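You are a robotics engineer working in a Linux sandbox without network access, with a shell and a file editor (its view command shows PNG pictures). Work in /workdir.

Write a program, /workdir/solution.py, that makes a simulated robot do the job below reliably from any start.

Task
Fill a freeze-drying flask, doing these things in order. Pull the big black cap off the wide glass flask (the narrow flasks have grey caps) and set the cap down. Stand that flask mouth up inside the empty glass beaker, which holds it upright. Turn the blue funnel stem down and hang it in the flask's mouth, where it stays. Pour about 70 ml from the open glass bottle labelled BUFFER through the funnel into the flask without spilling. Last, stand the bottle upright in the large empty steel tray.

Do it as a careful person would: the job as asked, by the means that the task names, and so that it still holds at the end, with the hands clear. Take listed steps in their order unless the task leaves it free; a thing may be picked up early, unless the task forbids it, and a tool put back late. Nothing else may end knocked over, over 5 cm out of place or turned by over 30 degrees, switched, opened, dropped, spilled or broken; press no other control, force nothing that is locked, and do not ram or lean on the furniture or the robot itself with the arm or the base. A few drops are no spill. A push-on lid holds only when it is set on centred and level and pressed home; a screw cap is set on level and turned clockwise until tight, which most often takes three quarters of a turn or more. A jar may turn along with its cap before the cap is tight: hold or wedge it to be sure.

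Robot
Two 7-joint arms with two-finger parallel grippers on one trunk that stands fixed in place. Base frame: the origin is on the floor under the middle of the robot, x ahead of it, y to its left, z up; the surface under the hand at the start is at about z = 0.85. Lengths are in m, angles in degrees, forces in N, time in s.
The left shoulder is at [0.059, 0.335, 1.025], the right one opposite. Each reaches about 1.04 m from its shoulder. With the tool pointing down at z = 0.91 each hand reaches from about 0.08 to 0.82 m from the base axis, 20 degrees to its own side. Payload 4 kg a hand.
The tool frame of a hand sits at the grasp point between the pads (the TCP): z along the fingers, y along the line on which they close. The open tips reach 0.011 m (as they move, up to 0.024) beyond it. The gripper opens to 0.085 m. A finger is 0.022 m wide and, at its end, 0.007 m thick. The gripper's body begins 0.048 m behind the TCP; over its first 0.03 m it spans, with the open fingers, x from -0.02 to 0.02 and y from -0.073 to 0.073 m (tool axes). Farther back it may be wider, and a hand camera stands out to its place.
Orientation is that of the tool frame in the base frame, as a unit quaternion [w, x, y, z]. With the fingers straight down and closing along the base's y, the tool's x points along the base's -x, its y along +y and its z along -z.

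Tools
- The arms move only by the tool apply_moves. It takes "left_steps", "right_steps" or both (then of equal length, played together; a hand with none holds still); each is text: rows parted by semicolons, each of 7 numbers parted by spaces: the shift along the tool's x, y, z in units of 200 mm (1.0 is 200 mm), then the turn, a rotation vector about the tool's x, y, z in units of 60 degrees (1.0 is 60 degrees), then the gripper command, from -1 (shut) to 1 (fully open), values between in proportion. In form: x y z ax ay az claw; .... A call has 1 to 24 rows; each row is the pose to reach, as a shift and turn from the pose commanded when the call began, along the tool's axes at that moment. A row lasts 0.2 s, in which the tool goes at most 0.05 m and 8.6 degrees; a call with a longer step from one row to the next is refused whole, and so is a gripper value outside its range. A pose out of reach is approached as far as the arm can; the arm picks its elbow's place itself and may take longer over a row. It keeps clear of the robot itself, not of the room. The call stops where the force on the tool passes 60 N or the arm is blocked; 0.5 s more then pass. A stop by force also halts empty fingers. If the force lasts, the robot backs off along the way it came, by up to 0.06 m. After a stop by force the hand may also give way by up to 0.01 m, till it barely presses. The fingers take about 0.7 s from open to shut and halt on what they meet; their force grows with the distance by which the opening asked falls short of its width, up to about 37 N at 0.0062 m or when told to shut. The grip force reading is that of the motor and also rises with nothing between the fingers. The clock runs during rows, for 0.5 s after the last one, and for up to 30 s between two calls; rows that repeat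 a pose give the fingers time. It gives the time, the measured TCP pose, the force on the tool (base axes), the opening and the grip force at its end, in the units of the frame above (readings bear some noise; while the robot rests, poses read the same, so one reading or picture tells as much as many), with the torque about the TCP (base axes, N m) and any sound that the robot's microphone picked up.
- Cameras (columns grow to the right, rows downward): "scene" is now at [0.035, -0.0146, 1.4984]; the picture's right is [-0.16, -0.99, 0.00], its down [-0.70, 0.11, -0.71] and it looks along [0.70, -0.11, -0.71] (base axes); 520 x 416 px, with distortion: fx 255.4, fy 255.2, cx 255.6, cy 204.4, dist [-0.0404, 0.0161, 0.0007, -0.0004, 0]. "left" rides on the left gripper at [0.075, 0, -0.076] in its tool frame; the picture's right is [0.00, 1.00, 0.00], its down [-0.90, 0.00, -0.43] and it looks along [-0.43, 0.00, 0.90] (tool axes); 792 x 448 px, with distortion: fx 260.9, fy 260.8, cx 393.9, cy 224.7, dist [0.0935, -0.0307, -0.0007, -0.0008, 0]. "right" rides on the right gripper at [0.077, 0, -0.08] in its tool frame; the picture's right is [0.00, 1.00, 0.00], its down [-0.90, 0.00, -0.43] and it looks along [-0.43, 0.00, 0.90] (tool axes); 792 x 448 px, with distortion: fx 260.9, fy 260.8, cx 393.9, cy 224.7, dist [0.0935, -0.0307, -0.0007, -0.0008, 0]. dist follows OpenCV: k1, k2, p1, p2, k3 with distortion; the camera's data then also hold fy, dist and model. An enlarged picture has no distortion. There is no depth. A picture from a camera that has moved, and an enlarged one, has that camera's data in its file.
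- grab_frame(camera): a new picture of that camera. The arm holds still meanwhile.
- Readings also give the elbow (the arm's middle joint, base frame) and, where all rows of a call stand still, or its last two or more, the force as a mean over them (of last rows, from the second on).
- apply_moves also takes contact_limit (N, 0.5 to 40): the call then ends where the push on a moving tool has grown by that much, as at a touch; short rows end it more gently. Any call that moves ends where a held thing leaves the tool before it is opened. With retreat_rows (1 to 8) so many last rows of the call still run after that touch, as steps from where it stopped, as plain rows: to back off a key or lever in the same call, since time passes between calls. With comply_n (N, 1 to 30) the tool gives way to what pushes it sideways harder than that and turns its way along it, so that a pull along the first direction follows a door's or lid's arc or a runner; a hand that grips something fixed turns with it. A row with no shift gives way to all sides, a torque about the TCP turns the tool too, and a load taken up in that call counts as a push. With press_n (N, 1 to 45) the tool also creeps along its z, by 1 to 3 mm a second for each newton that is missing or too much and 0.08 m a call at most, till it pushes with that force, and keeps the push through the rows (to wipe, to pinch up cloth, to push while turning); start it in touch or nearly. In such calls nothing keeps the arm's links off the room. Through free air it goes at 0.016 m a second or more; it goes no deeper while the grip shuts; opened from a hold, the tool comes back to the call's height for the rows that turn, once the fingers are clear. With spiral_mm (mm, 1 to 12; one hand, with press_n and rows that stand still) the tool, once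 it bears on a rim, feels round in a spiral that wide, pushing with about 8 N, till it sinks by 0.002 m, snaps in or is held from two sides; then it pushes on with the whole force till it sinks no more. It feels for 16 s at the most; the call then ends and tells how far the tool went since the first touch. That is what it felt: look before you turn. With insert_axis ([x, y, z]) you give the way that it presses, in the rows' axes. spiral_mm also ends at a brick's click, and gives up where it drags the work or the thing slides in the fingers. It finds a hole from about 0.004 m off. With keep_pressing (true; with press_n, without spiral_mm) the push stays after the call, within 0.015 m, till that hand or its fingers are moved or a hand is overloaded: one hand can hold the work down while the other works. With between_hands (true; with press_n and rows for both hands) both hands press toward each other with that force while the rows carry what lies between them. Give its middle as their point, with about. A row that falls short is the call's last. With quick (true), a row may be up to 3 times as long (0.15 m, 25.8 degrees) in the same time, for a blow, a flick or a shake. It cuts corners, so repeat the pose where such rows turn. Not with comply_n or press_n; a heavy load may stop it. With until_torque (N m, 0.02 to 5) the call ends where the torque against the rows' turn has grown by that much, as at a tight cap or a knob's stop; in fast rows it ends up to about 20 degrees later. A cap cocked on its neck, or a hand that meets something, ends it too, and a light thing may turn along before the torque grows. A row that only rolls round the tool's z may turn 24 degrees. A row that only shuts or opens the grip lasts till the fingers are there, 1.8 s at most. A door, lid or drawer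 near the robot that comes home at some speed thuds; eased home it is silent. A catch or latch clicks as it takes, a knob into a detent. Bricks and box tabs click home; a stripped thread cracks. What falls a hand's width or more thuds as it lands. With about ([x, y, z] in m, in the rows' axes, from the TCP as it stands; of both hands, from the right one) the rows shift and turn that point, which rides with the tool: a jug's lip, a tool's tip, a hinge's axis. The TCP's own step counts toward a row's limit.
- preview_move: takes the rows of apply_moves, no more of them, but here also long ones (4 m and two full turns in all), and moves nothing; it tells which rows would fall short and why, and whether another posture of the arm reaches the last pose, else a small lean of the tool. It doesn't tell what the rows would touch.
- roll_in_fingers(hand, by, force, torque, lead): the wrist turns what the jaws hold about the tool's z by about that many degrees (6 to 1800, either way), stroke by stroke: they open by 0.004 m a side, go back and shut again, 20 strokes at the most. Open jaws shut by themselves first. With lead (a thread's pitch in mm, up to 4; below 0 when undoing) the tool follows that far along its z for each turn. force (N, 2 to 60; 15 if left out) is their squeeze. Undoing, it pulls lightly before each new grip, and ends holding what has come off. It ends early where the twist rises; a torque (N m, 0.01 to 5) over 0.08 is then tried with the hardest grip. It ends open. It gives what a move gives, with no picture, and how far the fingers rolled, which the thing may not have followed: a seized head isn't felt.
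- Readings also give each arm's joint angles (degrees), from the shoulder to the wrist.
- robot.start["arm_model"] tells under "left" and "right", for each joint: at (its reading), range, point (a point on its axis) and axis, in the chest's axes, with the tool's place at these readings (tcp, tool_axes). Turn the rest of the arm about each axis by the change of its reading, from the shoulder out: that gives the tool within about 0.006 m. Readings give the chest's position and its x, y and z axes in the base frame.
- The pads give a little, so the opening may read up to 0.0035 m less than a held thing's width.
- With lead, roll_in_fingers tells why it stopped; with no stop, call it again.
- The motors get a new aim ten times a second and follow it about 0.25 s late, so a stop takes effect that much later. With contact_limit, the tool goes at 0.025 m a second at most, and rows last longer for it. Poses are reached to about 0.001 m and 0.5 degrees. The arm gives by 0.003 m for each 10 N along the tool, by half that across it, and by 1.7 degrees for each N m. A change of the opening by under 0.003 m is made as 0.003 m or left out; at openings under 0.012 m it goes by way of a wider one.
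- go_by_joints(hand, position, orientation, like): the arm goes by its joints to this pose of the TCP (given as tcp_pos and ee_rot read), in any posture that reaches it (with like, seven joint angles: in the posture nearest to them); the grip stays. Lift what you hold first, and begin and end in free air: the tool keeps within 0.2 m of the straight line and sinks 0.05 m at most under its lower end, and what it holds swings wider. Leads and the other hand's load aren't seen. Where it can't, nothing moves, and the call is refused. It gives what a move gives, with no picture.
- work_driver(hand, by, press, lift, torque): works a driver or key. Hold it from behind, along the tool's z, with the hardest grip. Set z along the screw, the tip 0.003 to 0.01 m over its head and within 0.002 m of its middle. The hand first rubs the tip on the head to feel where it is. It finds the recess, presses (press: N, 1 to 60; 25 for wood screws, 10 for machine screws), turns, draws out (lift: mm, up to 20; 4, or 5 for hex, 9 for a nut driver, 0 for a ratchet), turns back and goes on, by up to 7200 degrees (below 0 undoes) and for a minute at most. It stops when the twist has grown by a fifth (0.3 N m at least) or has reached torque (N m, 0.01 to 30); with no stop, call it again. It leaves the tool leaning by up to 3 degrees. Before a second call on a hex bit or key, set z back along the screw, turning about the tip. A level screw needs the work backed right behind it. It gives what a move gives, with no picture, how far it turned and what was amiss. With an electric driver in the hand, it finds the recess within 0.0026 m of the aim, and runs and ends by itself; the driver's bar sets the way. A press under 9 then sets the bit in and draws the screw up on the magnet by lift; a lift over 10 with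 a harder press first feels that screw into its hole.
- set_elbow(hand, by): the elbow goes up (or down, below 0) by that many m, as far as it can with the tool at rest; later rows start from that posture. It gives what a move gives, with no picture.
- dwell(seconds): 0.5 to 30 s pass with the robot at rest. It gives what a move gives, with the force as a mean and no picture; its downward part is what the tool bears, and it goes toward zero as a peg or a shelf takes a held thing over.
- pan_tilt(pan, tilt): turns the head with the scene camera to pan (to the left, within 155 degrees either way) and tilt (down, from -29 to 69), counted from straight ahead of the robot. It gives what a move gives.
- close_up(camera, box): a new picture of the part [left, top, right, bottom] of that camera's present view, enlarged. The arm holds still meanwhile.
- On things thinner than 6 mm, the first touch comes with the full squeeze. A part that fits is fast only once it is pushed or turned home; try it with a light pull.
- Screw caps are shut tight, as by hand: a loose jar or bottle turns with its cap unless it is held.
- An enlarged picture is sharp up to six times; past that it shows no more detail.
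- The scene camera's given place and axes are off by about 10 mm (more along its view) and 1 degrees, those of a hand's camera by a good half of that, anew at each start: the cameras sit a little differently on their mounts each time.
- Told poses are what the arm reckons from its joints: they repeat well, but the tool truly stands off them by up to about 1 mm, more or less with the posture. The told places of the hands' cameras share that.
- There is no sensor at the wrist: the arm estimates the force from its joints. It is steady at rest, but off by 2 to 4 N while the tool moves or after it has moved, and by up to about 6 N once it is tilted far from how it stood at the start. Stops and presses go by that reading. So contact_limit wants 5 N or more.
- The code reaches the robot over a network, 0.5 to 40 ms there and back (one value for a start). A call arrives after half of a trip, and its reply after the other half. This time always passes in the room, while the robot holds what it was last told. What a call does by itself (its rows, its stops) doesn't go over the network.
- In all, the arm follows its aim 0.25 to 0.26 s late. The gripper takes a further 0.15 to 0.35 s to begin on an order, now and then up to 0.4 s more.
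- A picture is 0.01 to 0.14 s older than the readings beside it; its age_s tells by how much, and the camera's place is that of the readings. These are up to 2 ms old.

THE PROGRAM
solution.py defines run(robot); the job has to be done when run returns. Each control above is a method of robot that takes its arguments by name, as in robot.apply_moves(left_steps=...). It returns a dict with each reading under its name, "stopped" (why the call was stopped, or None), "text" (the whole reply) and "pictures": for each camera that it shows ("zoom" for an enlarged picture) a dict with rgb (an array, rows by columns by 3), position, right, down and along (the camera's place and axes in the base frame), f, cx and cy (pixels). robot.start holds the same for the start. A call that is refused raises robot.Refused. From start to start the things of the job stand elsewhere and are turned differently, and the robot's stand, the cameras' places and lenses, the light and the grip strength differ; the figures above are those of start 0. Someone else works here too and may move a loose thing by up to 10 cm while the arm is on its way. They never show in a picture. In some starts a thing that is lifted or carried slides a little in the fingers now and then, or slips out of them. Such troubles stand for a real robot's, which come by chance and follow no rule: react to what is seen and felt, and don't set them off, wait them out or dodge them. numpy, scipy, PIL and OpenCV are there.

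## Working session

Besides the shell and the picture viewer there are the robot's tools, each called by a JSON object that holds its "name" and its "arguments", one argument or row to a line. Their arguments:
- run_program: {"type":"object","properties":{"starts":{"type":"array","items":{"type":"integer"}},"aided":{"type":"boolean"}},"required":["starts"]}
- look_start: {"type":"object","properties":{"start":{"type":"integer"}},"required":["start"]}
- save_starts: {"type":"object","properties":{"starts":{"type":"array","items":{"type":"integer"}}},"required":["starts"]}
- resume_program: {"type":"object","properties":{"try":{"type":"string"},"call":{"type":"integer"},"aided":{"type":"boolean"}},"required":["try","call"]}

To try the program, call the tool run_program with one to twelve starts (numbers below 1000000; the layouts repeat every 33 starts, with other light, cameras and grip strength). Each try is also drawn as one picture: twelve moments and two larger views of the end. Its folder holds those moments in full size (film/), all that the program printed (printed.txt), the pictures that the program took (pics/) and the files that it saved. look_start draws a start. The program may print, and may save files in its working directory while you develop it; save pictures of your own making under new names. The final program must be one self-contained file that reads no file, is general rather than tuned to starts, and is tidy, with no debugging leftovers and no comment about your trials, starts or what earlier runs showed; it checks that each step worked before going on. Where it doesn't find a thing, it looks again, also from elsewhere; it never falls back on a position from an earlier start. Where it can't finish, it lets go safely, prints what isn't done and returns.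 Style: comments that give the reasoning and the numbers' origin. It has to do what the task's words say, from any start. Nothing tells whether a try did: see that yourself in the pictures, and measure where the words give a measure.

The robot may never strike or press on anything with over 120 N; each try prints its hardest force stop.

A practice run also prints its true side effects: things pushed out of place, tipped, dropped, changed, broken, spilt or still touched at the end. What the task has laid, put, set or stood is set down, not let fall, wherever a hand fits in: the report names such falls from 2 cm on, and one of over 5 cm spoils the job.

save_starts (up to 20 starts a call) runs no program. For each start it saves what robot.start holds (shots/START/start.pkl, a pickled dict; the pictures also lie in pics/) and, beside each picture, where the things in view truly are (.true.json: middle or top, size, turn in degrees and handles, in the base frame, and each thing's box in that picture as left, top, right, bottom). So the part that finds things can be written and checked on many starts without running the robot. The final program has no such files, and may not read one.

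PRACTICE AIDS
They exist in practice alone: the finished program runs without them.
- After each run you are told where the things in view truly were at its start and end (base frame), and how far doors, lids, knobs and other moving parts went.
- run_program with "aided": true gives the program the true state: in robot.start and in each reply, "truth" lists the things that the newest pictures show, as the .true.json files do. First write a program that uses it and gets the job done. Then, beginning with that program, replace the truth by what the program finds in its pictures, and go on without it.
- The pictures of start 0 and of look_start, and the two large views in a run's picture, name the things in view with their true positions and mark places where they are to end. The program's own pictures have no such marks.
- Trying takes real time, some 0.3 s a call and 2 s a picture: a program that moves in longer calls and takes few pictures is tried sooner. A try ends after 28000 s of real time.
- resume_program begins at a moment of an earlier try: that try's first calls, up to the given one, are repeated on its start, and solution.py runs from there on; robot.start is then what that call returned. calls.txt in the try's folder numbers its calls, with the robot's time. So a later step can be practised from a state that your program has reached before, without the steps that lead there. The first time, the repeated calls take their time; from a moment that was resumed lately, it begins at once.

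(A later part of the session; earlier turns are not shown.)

```bash
cd /workdir && cat src/p3.py src/p4.py
```

```text
# ---------------------------------------------------------------- pictures

class View:
    """A hand camera's picture, with the camera's pose and all that may hide something in it.

    The black `hands` spoil any line that crosses them, even from behind.  The `screens` (Balls,
    by thing or arm) only hide what lies behind them.
    """

    def __init__(self, picture, tool_pose, mount, hands, screens):
        u, _, vt = np.linalg.svd(np.column_stack([picture[k] for k in ('right', 'down', 'along')]))
        self.told, self.tool = pose(picture['position'], u @ vt), tool_pose
        self.focal = np.array([picture['f'], picture.get('fy', picture['f'])], float)
        self.centre = np.array([picture['cx'], picture['cy']], float)
        self.distortion = np.array(picture.get('dist', np.zeros(5)), float)
        self.rgb, self.hands, self.screens = np.ascontiguousarray(picture['rgb']), hands, screens
        # Logarithms make contrasts independent of brightness and colour cast; the 12 tames
        # the grain in black parts.
        red, green, blue = np.moveaxis(np.log(self.rgb.astype(np.float32) + 12), 2, 0)
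        self.layers = {'grey': (red + green + blue) / 3, 'blue': blue - (red + green) / 2,
                       'brown': red - green}
        self.set_mount(mount)

    def set_mount(self, mount):
        self.pose = self.told @ nudge(mount)
        h, w = self.rgb.shape[:2]
        grid = np.mgrid[1.5:h:4, 1.5:w:4][::-1].transpose(1, 2, 0)
        to_balls = self.hands.middles - self.eye
        far = np.linalg.norm(to_balls, axis=1)
        seen = far > self.hands.radii + 0.02          # not the camera's own housing and stalk
        edge = np.sqrt(1 - (1.15 * self.hands.radii[seen] / far[seen]) ** 2)
        covered = (self.rays(grid.reshape(-1, 2)) @ unit(to_balls[seen]).T > edge).any(1)
        free = cv2.morphologyEx((~covered).reshape(grid.shape[:2]).astype(np.uint8),
                                cv2.MORPH_OPEN, np.ones((7, 7), np.uint8))
        self.layers['free'] = cv2.resize(free, (w, h), interpolation=cv2.INTER_NEAREST).astype(np.float32)

    @property
    def eye(self):
        return self.pose[:3, 3]

    def on_hand(self):
        """The same view with the tool frame as its base frame."""
        view = copy.copy(self)
        view.pose = inverse(self.tool) @ self.pose
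        return view

    def of(self, thing):
        """The same view for looking at a thing, which must not count as hiding itself."""
        view = copy.copy(self)
        view.screens = {owner: balls for owner, balls in self.screens.items() if owner is not thing}
        return view

    def pixels(self, points):
        local = (np.asarray(points) - self.eye) @ self.pose[:3, :3]
        depth = np.maximum(local[..., 2], 1e-3)
        x, y = local[..., 0] / depth, local[..., 1] / depth
        k1, k2, p1, p2, k3 = self.distortion
        r2 = np.minimum(x * x + y * y, 3.2)           # the lens model holds only inside the picture
        bulge = 1 + r2 * (k1 + r2 * (k2 + r2 * k3))
        return np.stack([x * bulge + 2 * p1 * x * y + p2 * (r2 + 2 * x * x),
                         y * bulge + 2 * p2 * x * y + p1 * (r2 + 2 * y * y)], -1) * self.focal + self.centre

    def bearings(self, pixels):
        """Unit rays through pixels, in the camera's own axes."""
        K = np.diag([*self.focal, 1.0])
        K[:2, 2] = self.centre
        flat = cv2.undistortPointsIter(np.asarray(pixels, float).reshape(-1, 1, 2), K, self.distortion,
                                       None, None, (cv2.TERM_CRITERIA_COUNT, 12, 0)).reshape(-1, 2)
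        return unit(np.column_stack([flat, np.ones(len(flat))]))

    def rays(self, pixels):
        return self.bearings(pixels) @ self.pose[:3, :3].T

    def sample(self, layer, pixels):
        """A layer's values at pixels (n, m, 2); 'free' is 0 outside the picture."""
        border = cv2.BORDER_CONSTANT if layer == 'free' else cv2.BORDER_REPLICATE
        return cv2.remap(self.layers[layer], np.clip(pixels, -9999, 9999).astype(np.float32), None,
                         cv2.INTER_LINEAR, borderMode=border)

    def shows(self, points):
        shown = self.sample('free', self.pixels(points[None]))[0] > 0.99
        sights = points - self.eye
        for balls in self.screens.values():
            middles = balls.middles - self.eye
            along = unit(sights) @ middles.T
            before = (0 < along) & (along < np.linalg.norm(sights, axis=1)[:, None])
            shown &= ~(before & ((middles ** 2).sum(1) - along ** 2 < balls.radii ** 2)).any(1)
        return shown


# ---------------------------------------------------------------- fitting outlines

# The kinds of line that things show in a picture: the layer to read, and the contrast
# (a difference of logarithms) that counts as half sure.
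KINDS = {'rim': ('grey', 0.12),       # a thin dark line, as the cut edge of glass
         'shine': ('grey', 0.08),     # a thin bright line, as a rolled steel edge
         'dark': ('grey', 0.30),      # darker inside than outside
         'blue': ('blue', 0.25),      # bluer inside
         'brown': ('brown', 0.05),    # redder inside
         'edge': ('grey', 0.10)}      # any step, as at the side of glass or steel


def evidence(kind, inside, on, outside):
    """The contrast that three samples across a line give for that kind of line."""
    if kind == 'rim':
        return np.maximum(np.minimum(inside, outside) - on, 0)
    if kind == 'shine':
        return np.maximum(on - np.maximum(inside, outside), 0)
    if kind == 'edge':
        return abs(inside - outside)
    return np.maximum(outside - inside if kind == 'dark' else inside - outside, 0)


class Lines:
    """Lines fixed on a thing, as points with tangents and outward directions."""

    def __init__(self, kind, points, tangents, outward, width=0.0):
        self.kind, self.width = kind, width
        self.marks = np.array(points, float), unit(tangents), unit(outward)

    def seen_from(self, eye):
        return self.marks


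def circle(count):
    angles = np.linspace(0, 2 * np.pi, count, endpoint=False)
    return np.column_stack([np.cos(angles), np.sin(angles), np.zeros(count)])


def rim(radius, z, width, kind='rim'):
    out = circle(60)
    return Lines(kind, out * radius + UP * z, np.cross(UP, out), out, width)


def straight_lines(kind, segments, spacing, width=0.0):
    """Lines from (start, end, outward) triples."""
    points, tangents, outward = [], [], []
    for a, b, out in np.array(segments, float):
        n = max(2, round(np.linalg.norm(b - a) / spacing))
        points += [a + (b - a) * (k + 0.5) / n for k in range(n)]
        tangents += [b - a] * n
        outward += [out] * n
    return Lines(kind, points, tangents, outward, width)


def rounded_oblong(kind, half_sizes, corner, z, width):
    ways = np.arange(0, 360, 30)
    segments = []
    for a, b in zip(ways, ways + 30):                 # three chords make a corner
        middle = np.sign(level(a + 15)) * [half_sizes[0] - corner, half_sizes[1] - corner, 0] + UP * z
        segments.append((middle + corner * level(a), middle + corner * level(b), level(a + 15)))
    segments += [(segments[k - 1][1], segments[k][0], level(ways[k])) for k in (0, 3, 6, 9)]
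    return straight_lines(kind, segments, 0.007, width)


class Outline:
    """The silhouette of a round body, given by its (radius, height) profile from foot to top."""

    def __init__(self, kind, profile, ends=(True, True)):
        self.kind, self.width, self.ends = kind, 0.0, ends
        self.profile = np.array([(0, profile[0][1]), *profile, (0, profile[-1][1])], float)

    def seen_from(self, eye):
        away, height = max(math.hypot(*eye[:2]), 1e-6), eye[2]
        spin = turn(UP, heading_of(eye))
        runs = np.diff(self.profile, axis=0)
        normals = unit(runs[:, ::-1] * [1, -1])
        # A band of the surface faces the eye where the cosine of the azimuth, times this
        # slope, passes this offset.
        slope = normals[:, 0] * away
        offset = (normals * (self.profile[:-1] - [0, height])).sum(1)
        marks = []
        for k, (r, z) in enumerate(self.profile[:-1]):
            if abs(offset[k]) < slope[k]:                 # the band has two silhouette lines
                n = max(1, round(np.linalg.norm(runs[k]) / 0.003))
                shares = (np.arange(n)[:, None] + 0.5) / n
                for side in (1, -1):
                    out = level(side * math.degrees(math.acos(offset[k] / slope[k])))
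                    along = out * runs[k, 0] + UP * runs[k, 1]
                    marks.append([out * r + UP * z + along * shares, np.tile(along, (n, 1)),
                                  np.tile(out * normals[k, 0] + UP * normals[k, 1], (n, 1))])
            if k > 0 and (k > 1 or self.ends[0]) and (k < len(runs) - 1 or self.ends[1]):
                out = circle(max(12, round(2 * np.pi * r / 0.003)))      # a corner ring, in part
                out = out[(out[:, 0] * slope[k - 1] > offset[k - 1]) != (out[:, 0] * slope[k] > offset[k])]
                both = normals[k - 1] + normals[k]
                marks.append([out * r + UP * z, np.cross(UP, out), out * both[0] + UP * both[1]])
        points, tangents, outward = (np.concatenate([np.zeros((0, 3))] + [m[i] for m in marks]) @ spin.T
                                     for i in range(3))
        # Keep the points beside which the sight passes the whole body.
        sight = unit(points - eye)
        across = unit(np.cross(sight, tangents))
        across *= np.sign((across * outward).sum(1))[:, None]
        ray = (points + 0.001 * across)[:, None] + sight[:, None] * np.linspace(-0.12, 0.12, 81)[:, None]
        body = np.interp(ray[..., 2], self.profile[1:-1, 1], self.profile[1:-1, 0], left=0, right=0)
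        keep = ~(np.hypot(ray[..., 0], ray[..., 1]) < body).any(1)
        if self.kind == 'edge':       # seen end on, a glass wall is lost behind cap, rim and shoulder
            keep &= abs(sight[:, 2]) < 0.92
        return points[keep], unit(tangents[keep]), across[keep]


@dataclass
class Match:
    """A fitted pose; per part of the shape, how well the pictures show it (0 to 1) and in how many views."""
    pose: np.ndarray
    scores: np.ndarray
    cover: np.ndarray

    @property
    def merit(self):
        """For choosing among fits: the first part counts double, and a mere glimpse less."""
        return (self.scores[0] + self.scores.sum()) * self.cover[0] / (self.cover[0] + 0.25)


def read_across(view, part, T, reach, masked=True):
    """Read a picture across a part's lines, up to `reach` m to either side.

    Returns the points, the change of their place in the readings per metre of shift, the
    readings as 0 to 1 for a line at each place, and the share of the part that is in view.
    """
    points, tangents, outward = part.seen_from(at(inverse(T), *view.eye))
    if len(points) < 4:
        return None
    points, tangents, outward = carry(T, points), tangents @ T[:3, :3].T, outward @ T[:3, :3].T
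    pixels = view.pixels(points)
    gain = np.stack([view.pixels(points + e * 1e-4) - pixels for e in np.eye(3)], -1) / 1e-4
    along = unit((gain @ tangents[..., None])[..., 0])
    across = along[:, ::-1] * [1, -1]
    out = np.cross(unit(points - view.eye), tangents)
    out *= np.sign((out * outward).sum(1))[:, None]
    across *= np.where(((gain @ out[..., None])[..., 0] * across).sum(1) < 0, -1, 1)[:, None]
    gain = (across[:, None] @ gain)[:, 0]
    if masked:
        keep = view.shows(points)
    else:
        keep = ((pixels > 2) & (pixels < np.array(view.rgb.shape[1::-1]) - 3)).all(1)
    if keep.sum() < 4:
        return None
    points, pixels, along, across, gain, outward = (
        a[keep] for a in (points, pixels, along, across, gain, outward))
    scale = np.median(np.linalg.norm(gain, axis=1))                   # pixels per metre
    half = part.width * abs((gain * outward).sum(1))[:, None] / 2     # half the line's width
    places = np.arange(-int(2 * reach * scale) - 8, int(2 * reach * scale) + 9) / 2
    layer, half_sure = KINDS[part.kind]
    slide = np.clip(0.0007 * scale, 1.0, 2.0)

    def read(extra, shifts=(-1, 0, 1)):               # averaged along the line, against grain
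        line = pixels[:, None] + (places + extra)[..., None] * across[:, None]
        values = sum(view.sample(layer, line + k * slide * along[:, None]) for k in shifts) / len(shifts)
        return gaussian_filter1d(values, max(1.0, float(np.median(half))), axis=1, mode='nearest')

    contrast = evidence(part.kind, read(-half - 1.3), read(0.0), read(half + 1.3))
    if part.kind == 'edge':           # clutter has steps every way; a line has none along itself
        contrast = np.maximum(contrast - gaussian_filter1d(abs(read(0.0, (2,)) - read(0.0, (-2,))), 2), 0)
    # Strong lines count little more than clear ones, and each keeps a sharp peak.
    peak = maximum_filter1d(contrast, 9, axis=1)
    return points, gain * 2, contrast ** 2 / ((peak + 1e-6) * (peak + half_sure)), keep.mean()


def fit(parts, T, views, spread, frame=None, masked=True):
    """Move pose T until the parts' lines lie on those of the pictures.

    `spread` gives how far T may be off, as three shifts (m) and three turns (degrees) along
    and about the axes of `frame`; by default the base axes at the thing.  The search draws
    random changes and closes in on the best, so that stray lines do not hold it.
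    """
    frame = pose(T[:3, 3]) if frame is None else frame
    spread = np.concatenate([spread[:3], np.radians(spread[3:])])
    total, start = np.zeros(6), T
    for share in (1.0, 0.3, 0.1, 0.0):
        rows, tables, owners, cover = [], [], [], np.zeros(len(parts))
        for view, (number, part) in itertools.product(views, enumerate(parts)):
            reach = 2.5 * share * (spread[:3].max() + 0.08 * spread[3:].max())
            found = read_across(view, part, T, reach, masked)
            if found:
                points, gain, table, seen = found
                rows.append(np.hstack([gain @ frame[:3, :3],
                                       np.cross(points - frame[:3, 3], gain) @ frame[:3, :3]]) * spread)
                tables.append(table)
                owners += [number] * len(points)
                cover[number] += seen
        if not rows:
            return Match(T, np.zeros(len(parts)), cover)
        middle = max(t.shape[1] for t in tables) // 2 + 1
        table = np.vstack([np.pad(t, ((0, 0), (middle - t.shape[1] // 2,) * 2)) for t in tables])
        rows, every = np.vstack(rows), np.arange(len(table))
        if share == 0:
            best = table[:, middle - 2:middle + 3].max(1)             # within a pixel
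            counts = np.bincount(owners, minlength=len(parts))
            return Match(T, np.bincount(owners, best, len(parts)) / np.maximum(counts, 1), cover)
        mean, scatter = np.zeros(6), np.eye(6) * share ** 2
        for _ in range(12):
            draws = RANDOM.multivariate_normal(mean, scatter, 300, method='cholesky')
            places = draws @ rows.T
            blurred = cv2.GaussianBlur(table, (0, 0), max(0.8, 0.3 * np.median(places.std(0))), sigmaY=0.01)
            blurred /= max(blurred.max(), 1e-6)
            worth = blurred[every, np.clip(np.rint(places).astype(int) + middle, 0, 2 * middle)].sum(1)
            elite = draws[np.argsort(1.5 * ((draws + total) ** 2).sum(1) - worth)[:36]]
            mean, scatter = elite.mean(0), 0.8 * np.cov(elite.T) + 0.2 * scatter
        total += mean
        T = frame @ nudge(total * spread) @ inverse(frame) @ start


def search(part, rest, views, turns=(0,), around=None, count=4):
    """Likely poses of a thing that lies as at pose `rest`, but elsewhere on the bench and turned.

    The pictures are laid onto the level plane through the part, in cells of 2 mm, and the part's
    lines as seen from above are tried at every cell.
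    """
    low, high = ((0.2, -0.68), (1.04, 0.68)) if around is None else (around[:2] - 0.22, around[:2] + 0.22)
    cell, ways = 0.002, 24
    points, _, outward = part.seen_from(at(inverse(rest), 0, 0, 30))
    points, outward = carry(rest, points), outward @ rest[:3, :3].T
    grid = np.mgrid[low[0]:high[0]:cell, low[1]:high[1]:cell].transpose(1, 2, 0)
    plane = np.dstack([grid, np.full(grid.shape[:2], points[:, 2].mean())])
    layer, half_sure = KINDS[part.kind]
    maps, weight = np.zeros((ways, *grid.shape[:2]), np.float32), np.full(grid.shape[:2], 0.5, np.float32)
    for view in views:
        pixels = view.pixels(plane)
        values = view.sample(layer, pixels)
        free = cv2.erode(view.sample('free', pixels), np.ones((5, 5)))
        weight += free
        for k, (dx, dy, _) in enumerate(circle(ways) * 1.8):
            inside, outside = (cv2.warpAffine(values, np.array([[1, 0, s * dy], [0, 1, s * dx]]),
                                              values.shape[::-1]) for s in (1, -1))
            contrast = evidence(part.kind, inside, values, outside)
            maps[k] += cv2.dilate(contrast / (contrast + half_sure), np.ones((2, 2))) * free
    if part.kind == 'edge':
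        maps -= np.roll(maps, ways // 4, 0)           # as much across as along is clutter
    margin = math.ceil(np.hypot(points[:, 0], points[:, 1]).max() / cell) + 1
    maps = np.pad(maps / weight, ((0, 0), (margin, margin), (margin, margin)))
    best, best_turn = np.zeros_like(weight), np.zeros_like(weight)
    sides = np.rint(np.arctan2(outward[:, 1], outward[:, 0]) * 2 / np.pi) % 4
    for degrees in turns:
        R = turn(UP, degrees)
        cells, facing = np.rint(points @ R.T / cell).astype(int) + margin, outward @ R.T
        score = np.ones_like(weight)
        for side in np.unique(sides):                 # a product: one strong edge alone is not the thing
            found = [maps[round(heading_of(out) * ways / 360) % ways, i:i + len(score), j:j + score.shape[1]]
                     for (i, j, _), out in zip(cells[sides == side], facing[sides == side])]
            score *= np.maximum(sum(found) / len(found), 0) + 0.02
        best_turn[score > best] = degrees
        best = np.maximum(best, score)
    poses = []
    for _ in range(count):
        i, j = np.unravel_index(best.argmax(), best.shape)
        poses.append(pose([*grid[i, j], 0], turn(UP, best_turn[i, j])) @ rest)
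        best[max(i - 8, 0):i + 9, max(j - 8, 0):j + 9] = 0
    return poses


# ---------------------------------------------------------------- the cameras' true places

def pad_edges(gap):
    """The edges of the open finger pads that the hand's own camera sees, in the tool frame."""
    segments = []
    for s in (1, -1):
        face, near, far = s * gap / 2, s * (gap / 2 + 0.0012), s * (gap / 2 + 0.006)
        segments += [((0.011, near, 0.0070), (0.011, far, 0.0070), (1, 0, 1)),          # tip, upper side
                     ((0.006, face, 0.0107), (-0.006, face, 0.0107), (0, -s, 1)),       # tip, inner side
                     ((-0.011, face, 0.005), (-0.011, face, -0.022), (-1, -s, 0)),      # lower edge
                     ((0.011, near, 0.004), (0.011, near, -0.024), (0, s, 0)),          # rubber to metal
                     ((0.011, near, -0.0268), (0.011, far, -0.0268), (1, 0, 1))]        # rear end
    return straight_lines('dark', segments, 0.0015)


def measure_mount(views, gap):
    """Shift and turn of a hand camera off its told place, from views taken with open fingers.

    The rays to one mark from two views must lie in a plane with the line between the two
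    camera places.  That gives the turn well but the shift only to 2 mm, which the sight of
    the hand's own pads then narrows down.
    """
    sift = cv2.SIFT_create(2500, contrastThreshold=0.012, enable_precise_upscale=True)
    marks = []
    for view in views:
        mask = cv2.erode(view.layers['free'].astype(np.uint8), np.ones((21, 21), np.uint8))
        points, looks = sift.detectAndCompute(cv2.cvtColor(view.rgb, cv2.COLOR_RGB2GRAY), mask)
        marks.append((view.bearings([p.pt for p in points]), looks))
    index, bearings = [], []
    for i, j in itertools.combinations(range(len(views)), 2):
        for best, second in cv2.BFMatcher().knnMatch(marks[i][1], marks[j][1], k=2):
            if best.distance < 0.75 * second.distance:
                index.append((i, j))
                bearings.append((marks[i][0][best.queryIdx], marks[j][0][best.trainIdx]))
    if len(index) < 40:
        raise Trouble('too few marks in view to measure the camera')
    told, bearings = np.array([v.told for v in views])[np.array(index)], np.array(bearings)
    in_tool = inverse(views[0].tool) @ views[0].told
    pads = None                       # where the camera sees the middle between the pads

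    def misses(mount, keep=slice(None)):              # in pixels
        cameras = told[keep] @ nudge(mount)
        rays = (cameras[..., :3, :3] @ bearings[keep][..., None])[..., 0]
        normals = np.cross(unit(cameras[:, :1, :3, 3] - cameras[:, 1:, :3, 3]), rays)
        return views[0].focal[0] * (normals[:, 0] * rays[:, 1]).sum(1) / np.sqrt((normals ** 2).sum((1, 2)))

    def pulls(mount):                 # a weak one to the told place; 0.1 mm at the pads counts as 0.3 pixels
        at_pads = np.zeros(3) if pads is None else at(in_tool @ nudge(mount), *pads) / 0.0001
        return 0.3 * np.concatenate([mount / spread, at_pads])

    mount, spread = np.zeros(6), np.array([0.02] * 3 + [0.03] * 3)
    for limit, with_pads in ((20, False), (6, False), (2, False), (2, True), (1.2, True)):
        keep = abs(misses(mount)) < limit
        if with_pads:
            for view in views:
                view.set_mount(mount)
            match = fit([pad_edges(gap)], pose(), [v.on_hand() for v in views],
                        [0.003] * 3 + [0] * 3, masked=False)
            if match.scores[0] > 0.3:
                pads = at(inverse(in_tool @ nudge(mount)), *match.pose[:3, 3])
        # The logarithm keeps wrong matches from pulling hard.
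        mount = least_squares(
            lambda m: np.concatenate([np.sign(e := misses(m, keep)) * limit / 3
                                      * np.sqrt(np.log1p((3 * e / limit) ** 2)), pulls(m)]),
            mount, x_scale=spread).x
    for view in views:
        view.set_mount(mount)
    return mount


# ---------------------------------------------------------------- the things

@dataclass
class Shape:
    """What a thing looks like and takes up.  Its z is its axis and its origin its foot."""
    parts: list                       # lines to fit; the first is the one to search for
    balls: np.ndarray                 # x, y, z, radius
    radius: float
    height: float
    most_lean: float = 180.0          # while it is carried


def beads(*rows):
    return np.array([(0, 0, z, r) for r, z in rows])


def hoop(radius, z, ball, count):
    return np.column_stack([circle(count) * radius + UP * z, np.full(count, ball)])


# Profiles are (radius, height), read off enlarged pictures of the things.
FLASK_SIDE = [(0.015, 0.0), (0.021, 0.0035), (0.0255, 0.0095), (0.0285, 0.017), (0.0295, 0.025), (0.0295, 0.097)]
CAP_SIDE = [(0.0345, 0.0), (0.0345, 0.0195), (0.018, 0.0205), (0.018, 0.054)]
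CAP_SEAT = 0.108                      # height of the cap's lower edge on the flask

FLASK = Shape([rim(0.0248, 0.119, 0.002), Outline('edge', FLASK_SIDE, (True, False))],
              beads((0.0295, 0.026), (0.0295, 0.05), (0.0295, 0.075), (0.028, 0.1)), 0.0295, 0.119)
CAP = Shape([Outline('dark', CAP_SIDE)],
            np.vstack([hoop(0.023, 0.011, 0.013, 8), beads((0.019, 0.038))]), 0.0345, 0.054)
CAPPED_FLASK = Shape([Outline('dark', [(r, z + CAP_SEAT) for r, z in CAP_SIDE]), FLASK.parts[1]],
                     np.vstack([FLASK.balls, CAP.balls + [0, 0, CAP_SEAT, 0]]), 0.0345, 0.162)
BEAKER = Shape([rim(0.0347, 0.095, 0.002), Outline('edge', [(0.0355, 0.003), (0.0355, 0.09)], (False, False))],
               beads(), 0.039, 0.095)
FUNNEL = Shape([Outline('blue', [(0.0575, 0.0), (0.0575, 0.004), (0.0085, 0.07), (0.006, 0.125)])],
               np.vstack([hoop(0.05, 0.006, 0.01, 14), [[0.068, 0, 0.002, 0.012]],
                          beads((0.032, 0.022), (0.018, 0.05), (0.01, 0.08), (0.009, 0.1), (0.008, 0.118))]),
               0.0575, 0.125)
BOTTLE = Shape([rim(0.017, 0.136, 0.003),
                Outline('edge', [(0.035, 0.005), (0.035, 0.085), (0.0185, 0.112), (0.0185, 0.134)], (False, False))],
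               np.vstack([hoop(0.022, 0.012, 0.014, 8),
                          beads((0.035, 0.04), (0.035, 0.06), (0.035, 0.078), (0.0195, 0.12))]),
               0.035, 0.136, most_lean=25.0)
TRAY = Shape([rounded_oblong('shine', (0.102, 0.062), 0.016, 0.021, 0.002),
              rounded_oblong('edge', (0.1035, 0.0635), 0.0175, 0.021, 0.0)], beads(), 0.12, 0.022)
# The near right corner of the cardboard sheet that is taped to the bench.
SHEET = Shape([straight_lines('brown', [((0, 0.01, 0), (0, 0.25, 0), (-1, 0, 0)),
                                        ((0.01, 0, 0), (0.25, 0, 0), (0, -1, 0))], 0.008)], beads(), 0, 0.004)


@dataclass(eq=False)
class Thing:
    name: str
    shape: Shape
    rest: np.ndarray                  # how it lies on the bench, at x = y = 0 and not turned
    turns: tuple = (0,)               # the turns about the vertical that look different
    sure: float = 0.35                # the least score of its first part that counts as seen
    pose: np.ndarray = None
    base: 'Thing' = None              # what it stands or hangs in
    lost: bool = False                # it has dropped; its pose is where it was last held

    @property
    def place(self):
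        return self.pose[:3, 3]

    @property
    def axis(self):
        return self.pose[:3, 2]

    @property
    def middle(self):
        return at(self.pose, 0, 0, self.shape.height / 2)

    def solid(self):
        if len(self.shape.balls) == 0:
            return Column(self.place, self.shape.radius, self.place[2] + self.shape.height)
        return Balls(carry(self.pose, self.shape.balls[:, :3]), self.shape.balls[:, 3])

    def seen(self, match, share=1.0):
        return match.cover[0] > 0.45 * share and match.scores[0] > self.sure * share

    def fit(self, T, views, spread, frame=None):
        return fit(self.shape.parts, T, [view.of(self) for view in views], spread, frame)

    def settle(self, T, views):
        """Fit it near T as it lies on the bench; the cardboard adds up to 4 mm of height."""
        middle = pose(at(T, 0, 0, self.shape.height / 2))
        return self.fit(T, views, [0.005, 0.005, 0.001, 0, 0, 4 * (len(self.turns) > 1)], middle)

    def find(self, views, near=None):
        """Search the views for it, all over or near its former pose; tells whether it was found."""
        around = None if near is None else near[:3, 3]
        matches = [self.settle(T, views) for T in search(self.shape.parts[0], self.rest, views, self.turns, around)]
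        best = max(filter(self.seen, matches), key=lambda m: m.merit, default=None)
        if near is not None:
            # Most often it has not moved, so there a fainter sight of it will do.
            same = self.settle(near, views)
            if self.seen(same, 0.65) and (best is None or same.merit > 0.9 * best.merit):
                best = same
        if best:
            self.adopt(best.pose, views)
        return best is not None

    def adopt(self, T, views):
        """Take a fitted pose.  The funnel's is spun so that its x points at the tab."""
        if self.shape is FUNNEL:
            blue = np.zeros(72)
            for view in views:
                tab = view.pixels(carry(T, np.concatenate([circle(72) * r for r in (0.064, 0.071)])))[None]
                share = np.clip(view.sample('blue', tab) / 0.5, 0, 1) * view.sample('free', tab)
                behind = covers_cone(T, view.eye, np.concatenate([circle(72) * r for r in (0.064, 0.071)]))
                blue += (share[0] * ~behind).reshape(2, 72).min(0)
            blue = gaussian_filter1d(blue, 1.5, mode='wrap')
            if blue.max() > np.median(blue) + 0.3:
                T = T @ pose(axes=turn(UP, 5.0 * blue.argmax()))
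        self.pose = T


def covers_cone(T, eye, points):
    """Whether the sight of points, given in a funnel's frame, is in line with its body."""
    sight = unit(points - at(inverse(T), *eye))
    ray = points[:, None] + sight[:, None] * np.linspace(-0.16, 0.16, 161)[:, None]
    profile = FUNNEL.parts[0].profile[1:-1]
    body = np.interp(ray[..., 2], profile[:, 1], profile[:, 0] + 0.003, left=0, right=0)
    return (np.hypot(ray[..., 0], ray[..., 1]) < body).any(1)
```

```bash
cd /workdir && cat src/p5.py
```

```text
# ---------------------------------------------------------------- the work cell

def camera_at(target, heading, elevation, distance, roll=0):
    """The tool pose whose camera sees a target from this way and this far, clear of the fingers.

    The camera looks 25.5 degrees toward the fingers; the target is put 12 degrees off its axis.
    With a roll of 180 the camera hangs under the hand, and so gets lower.
    """
    axes = tool(heading, elevation - 13.5 * math.cos(math.radians(roll)), roll)
    return pose(target - distance * tool(heading, elevation)[:, 2] - axes @ [0.077, 0, -0.08], axes)


# Looks over the bench as (x, y, heading, elevation, distance).  Together they cover all that
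# the arms reach, each place from two or more sides, and turn each camera enough to measure it.
SURVEY = {'left': [(0.50, 0.32, 0, 70, 0.44), (0.52, 0.08, -25, 70, 0.42), (0.66, 0.10, -80, 58, 0.38),
                   (0.74, 0.12, -45, 85, 0.36), (0.78, 0.12, -15, 50, 0.42), (0.74, 0.16, 30, 68, 0.38)],
          'right': [(0.50, -0.42, 0, 72, 0.44), (0.52, -0.16, 25, 70, 0.42), (0.66, 0.04, 65, 52, 0.42),
                    (0.76, 0.0, 30, 66, 0.38), (0.74, -0.08, -15, 62, 0.40), (0.68, -0.30, -12, 50, 0.45)]}
PARK = {'left': pose([0.30, 0.56, 1.22], tool(0, 60)), 'right': pose([0.30, -0.56, 1.22], tool(0, 60))}
# How far a load may be off its reckoned hold, as shifts and turns in the tool's axes.  Clamped
# across, it mostly slides along the pads or swings about y; pinched by its wall, it also rocks.
CLAMPED, PINCHED = (0.005, 0.0015, 0.005, 1.5, 6, 1.5), (0.004, 0.002, 0.004, 5, 6, 5)
STANDING = pose([0, 0, TABLE])
# The capped flask lies on its foot's side and its cap's skirt: its middle 35 mm up, its axis 3 degrees up.
LYING = pose([0, 0, TABLE + 0.035], axes_of([1, 0, 0.05], UP)) @ pose([0, 0, -0.06])


class Cell:
    """The robot, the things around it, and the ways to look at them."""

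    def __init__(self, robot):
        self.robot, self.readings, self.sounds = robot, robot.start, ''
        self.left, self.right = Arm(self, 'left'), Arm(self, 'right')
        self.flask = Thing('wide flask', CAPPED_FLASK, LYING, tuple(range(0, 360, 10)), 0.36)
        self.cap = Thing('black cap', CAP, STANDING)
        self.beaker = Thing('beaker', BEAKER, STANDING, sure=0.3)
        self.funnel = Thing('funnel', FUNNEL, STANDING)
        self.bottle = Thing('bottle', BOTTLE, STANDING)
        self.tray = Thing('tray', TRAY, STANDING, tuple(range(0, 180, 5)))
        self.sheet = Thing('cardboard sheet', SHEET, pose([0, 0, TABLE + 0.004]), tuple(range(-20, 21, 2)))
        self.things = [self.flask, self.cap, self.beaker, self.funnel, self.bottle, self.tray]
        # Until the sheet is found, all far room to the sides counts as taken.
        self.furniture = [Block(((0.64, -1), (2, -0.33)), 1.27), Block(((0.72, 0.44), (2, 1)), 1.27)]
        self.clutter = None

    def note(self, reply):
        self.readings = reply
        self.sounds += str(reply.get('heard') or '')

    def other(self, arm):
        return self.right if arm is self.left else self.left

    def placed(self):
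        """The things that are known and in no hand."""
        return [t for t in self.things if t.pose is not None and not t.lost
                and t not in (self.left.load, self.right.load)]

    # ---- what is in the way

    def overhead(self, arm):
        return [bench_up_to(TALLEST), MAST, self.other(arm).solid(), *self.furniture,
                *(t.solid() for t in self.placed())]

    def room(self, arm, *touched, clutter=True):
        """What a low move must miss: (with all of the arm, with all but its fingers and load)."""
        solids = [MAST, self.other(arm).solid(), *self.furniture, *([self.clutter] if clutter else []),
                  *(t.solid() for t in self.placed() if t not in touched)]
        # Up to 28 mm lie the small things: the bottle's cap, the tray's wall.
        return solids, [bench_up_to(0.028), *(t.solid() for t in touched if t in self.placed())]

    # ---- looking

    def look(self, arm, target=None, size=0.2):
        """A picture; with a target, an enlarged one of `size` m around it."""
        if target is None:
            picture = self.robot.grab_frame(camera=arm.side)['pictures'][arm.side]
        else:
            target = at(inverse(arm.pose), *target)
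            limit = np.array(arm.lens.rgb.shape[1::-1])
            half = min(size / 2 * arm.lens.focal[0] / np.linalg.norm(target - arm.lens.eye), limit[1] / 2 - 1)
            middle = np.clip(arm.lens.pixels(target), half, limit - 1 - half)
            box = np.concatenate([middle - half, middle + half]).round().astype(int).tolist()
            picture = self.robot.close_up(camera=arm.side, box=box)['pictures']['zoom']
        balls = np.vstack([np.column_stack([carry(a.pose, b[:, :3]), b[:, 3]]) for a in (self.left, self.right)
                           for b in (finger_balls(a.gap), hand_balls(a.gap))])
        screens = {t: t.solid() for t in [*self.placed(), self.left.load, self.right.load] if t and len(t.shape.balls)}
        screens[self.other(arm)] = self.other(arm).solid()
        return View(picture, arm.pose, arm.mount, Balls(balls[:, :3], balls[:, 3]), screens)

    def tour(self, arm):
        """Views from the survey's poses, as far as the arm gets there."""
        for x, y, *way in SURVEY[arm.side]:
            try:
                arm.go(camera_at(np.array([x, y, TABLE]), *way))
            except NoWay:
                continue
            yield self.look(arm)

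    def circle_round(self, arm, target):
        """Views of a place from up to three sides."""
        choices = {key: key[2] / 0.1 for key in itertools.product(range(-180, 180, 20), (50, 65, 80), (0.36, 0.44))}
        for _ in range(3):
            try:
                heading, *_ = arm.reach(choices, lambda key: [camera_at(target, *key)])
            except NoWay:
                return
            yield self.look(arm)
            choices = {key: cost for key, cost in choices.items() if level(key[0]) @ level(heading) < 0.7}

    def park(self, arm):
        """Take an arm out of the way; a load keeps its lean."""
        place = PARK[arm.side][:3, 3]
        if np.linalg.norm(arm.pose[:3, 3] - place) < 0.02:
            return
        if arm.load:
            arm.rise()
            axes = arm.pose[:3, :3]
            arm.reach({spin: 0 for spin in range(-180, 180, 20)}, lambda spin: [pose(place, turn(UP, spin) @ axes)])
        else:
            arm.go(PARK[arm.side])

    def survey(self):
        views = []
        self.park(self.right)
        for arm in (self.left, self.right):
            own = list(self.tour(arm))
            arm.mount = measure_mount(own, arm.gap)
            arm.lens = own[0].on_hand()
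            views += own
            self.park(arm)
        for thing in (self.sheet, self.flask, self.beaker, self.funnel, self.bottle, self.tray):
            if not thing.find(views):
                self.hunt(thing)
        self.furnish()

    def furnish(self):
        """The dryer (body, door, handle), the carton and the small parts, measured from the sheet's corner."""
        corner = self.sheet.pose @ pose(axes=turn(UP, 4.4))
        self.furniture = [Block(((0.178, -0.65), (0.7, -0.158)), 1.22, corner),
                          Block(((0.153, -0.65), (0.2, -0.170)), 1.18, corner),
                          Block(((0.105, -0.46), (0.2, -0.385)), 1.12, corner),
                          Block(((0.21, 0.68), (0.6, 1.0)), 1.26, corner)]
        self.clutter = Block(((0.11, 0.29), (0.7, 0.9)), TABLE + 0.06, corner)

    def hunt(self, thing):
        """Look for a thing with each free hand: first round its last known place, then all over the bench."""
        last, thing.lost = thing.pose, True
        place = np.zeros(3) if last is None else np.array([*last[:2, 3], TABLE + 0.03])
        free = sorted((arm for arm in (self.left, self.right) if not arm.load),
                      key=lambda arm: np.linalg.norm(SHOULDER[arm.side] - place))
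        for near, arm in itertools.product([None] if last is None else [last, None], free):
            self.park(self.other(arm))
            if thing.find(list(self.tour(arm) if near is None else self.circle_round(arm, place)), near):
                thing.lost = False
                self.park(arm)
                return
        raise Trouble(f'the {thing.name} was not found')

    def confirm(self, thing, views):
        """Update a thing on the bench (or None) and its neighbours from new views; False if any has moved."""
        before = {t: t.middle for t in self.placed() if t.base is None}
        for other in before:
            if other is not thing and other is not self.tray:       # the tray is in nobody's way
                match = other.settle(other.pose, views)
                if match.cover[0] > 0.7 and not other.seen(match, 0.5):
                    other.find(views, other.pose)
        in_place = thing is None or (thing.find(views, thing.pose)
                                     and np.linalg.norm(thing.middle - before[thing]) < 0.015)
        if not in_place:              # after a move, one sight is too little to go by
            self.hunt(thing)
        shifted = {t: t.middle - middle for t, middle in before.items() if np.linalg.norm(t.middle - middle) > 0.015}
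        for rider in self.placed():
            if rider.base in shifted:
                rider.pose = moved(rider.pose, shifted[rider.base])
        return in_place and not shifted

    def make_sure(self, check, target):
        """Whether `check` passes on the present views or, failing that, on views from other sides."""
        if check([self.look(self.left), self.look(self.right)]):
            return True
        for arm in (self.left, self.right):
            if not arm.load:
                self.park(self.other(arm))
                if check(list(self.circle_round(arm, target))):
                    return True
        return False

    def gauge(self, arm, views, spread=None):
        """Measure how the load sits in the fingers; tells whether the views show it."""
        spread = spread or CLAMPED

        def fits(changes):
            return [arm.load.fit(arm.pose @ nudge(change) @ arm.hold, views, spread, arm.pose) for change in changes]

        match, = fits([np.zeros(6)])
        if not arm.load.seen(match):                  # it has slid far: try all that the pads allow
            slides = np.linspace(-0.03, 0.03, 5)
            match = max(fits([x, 0, z, 0, swing, 0] for x in slides for z in slides for swing in (-0.3, 0, 0.3)),
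                        key=lambda m: m.merit)
            if not arm.load.seen(match):
                return False
        arm.load.adopt(match.pose, views)
        arm.hold = inverse(arm.pose) @ arm.load.pose
        return True

    def watch(self, arm, target, elevation, across=None):
        """Bring an idle hand's camera to see a target past the other arm, and out of its way.

        It looks down by about `elevation` and, if it can, square to the heading `across`.
        """
        worker = self.other(arm)
        swept = worker.solid(np.vstack([worker.ahead[::2], worker.ahead[-1:]]))
        screens = [worker.solid(worker.ahead[[0, -1]]), *self.furniture,
                   *(t.solid() for t in self.placed() if np.linalg.norm((t.place - target)[:2]) > 0.03)]
        choices = {}
        for heading, lift, distance in itertools.product(range(-180, 180, 15), (0, 10, 20), (0.30, 0.38, 0.46, 0.56)):
            sight = target - tool(heading, elevation + lift)[:, 2] * np.linspace(0.1, distance, 12)[:, None]
            free = min(s.distance(sight).min() for s in screens)
            skew = 0 if across is None else 3 * (level(heading) @ level(across)) ** 2
            for roll in (0, 180)[:1 + (elevation + lift < 45)] * bool(free > 0.01):
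                choices[heading, elevation + lift, distance, roll] = (
                    skew + distance / 0.12 + lift / 8 + max(0.05 - free, 0) / 0.015 + roll / 360)
        arm.reach(choices, lambda key: [camera_at(target, *key)], (self.overhead(arm) + [swept], []))
```

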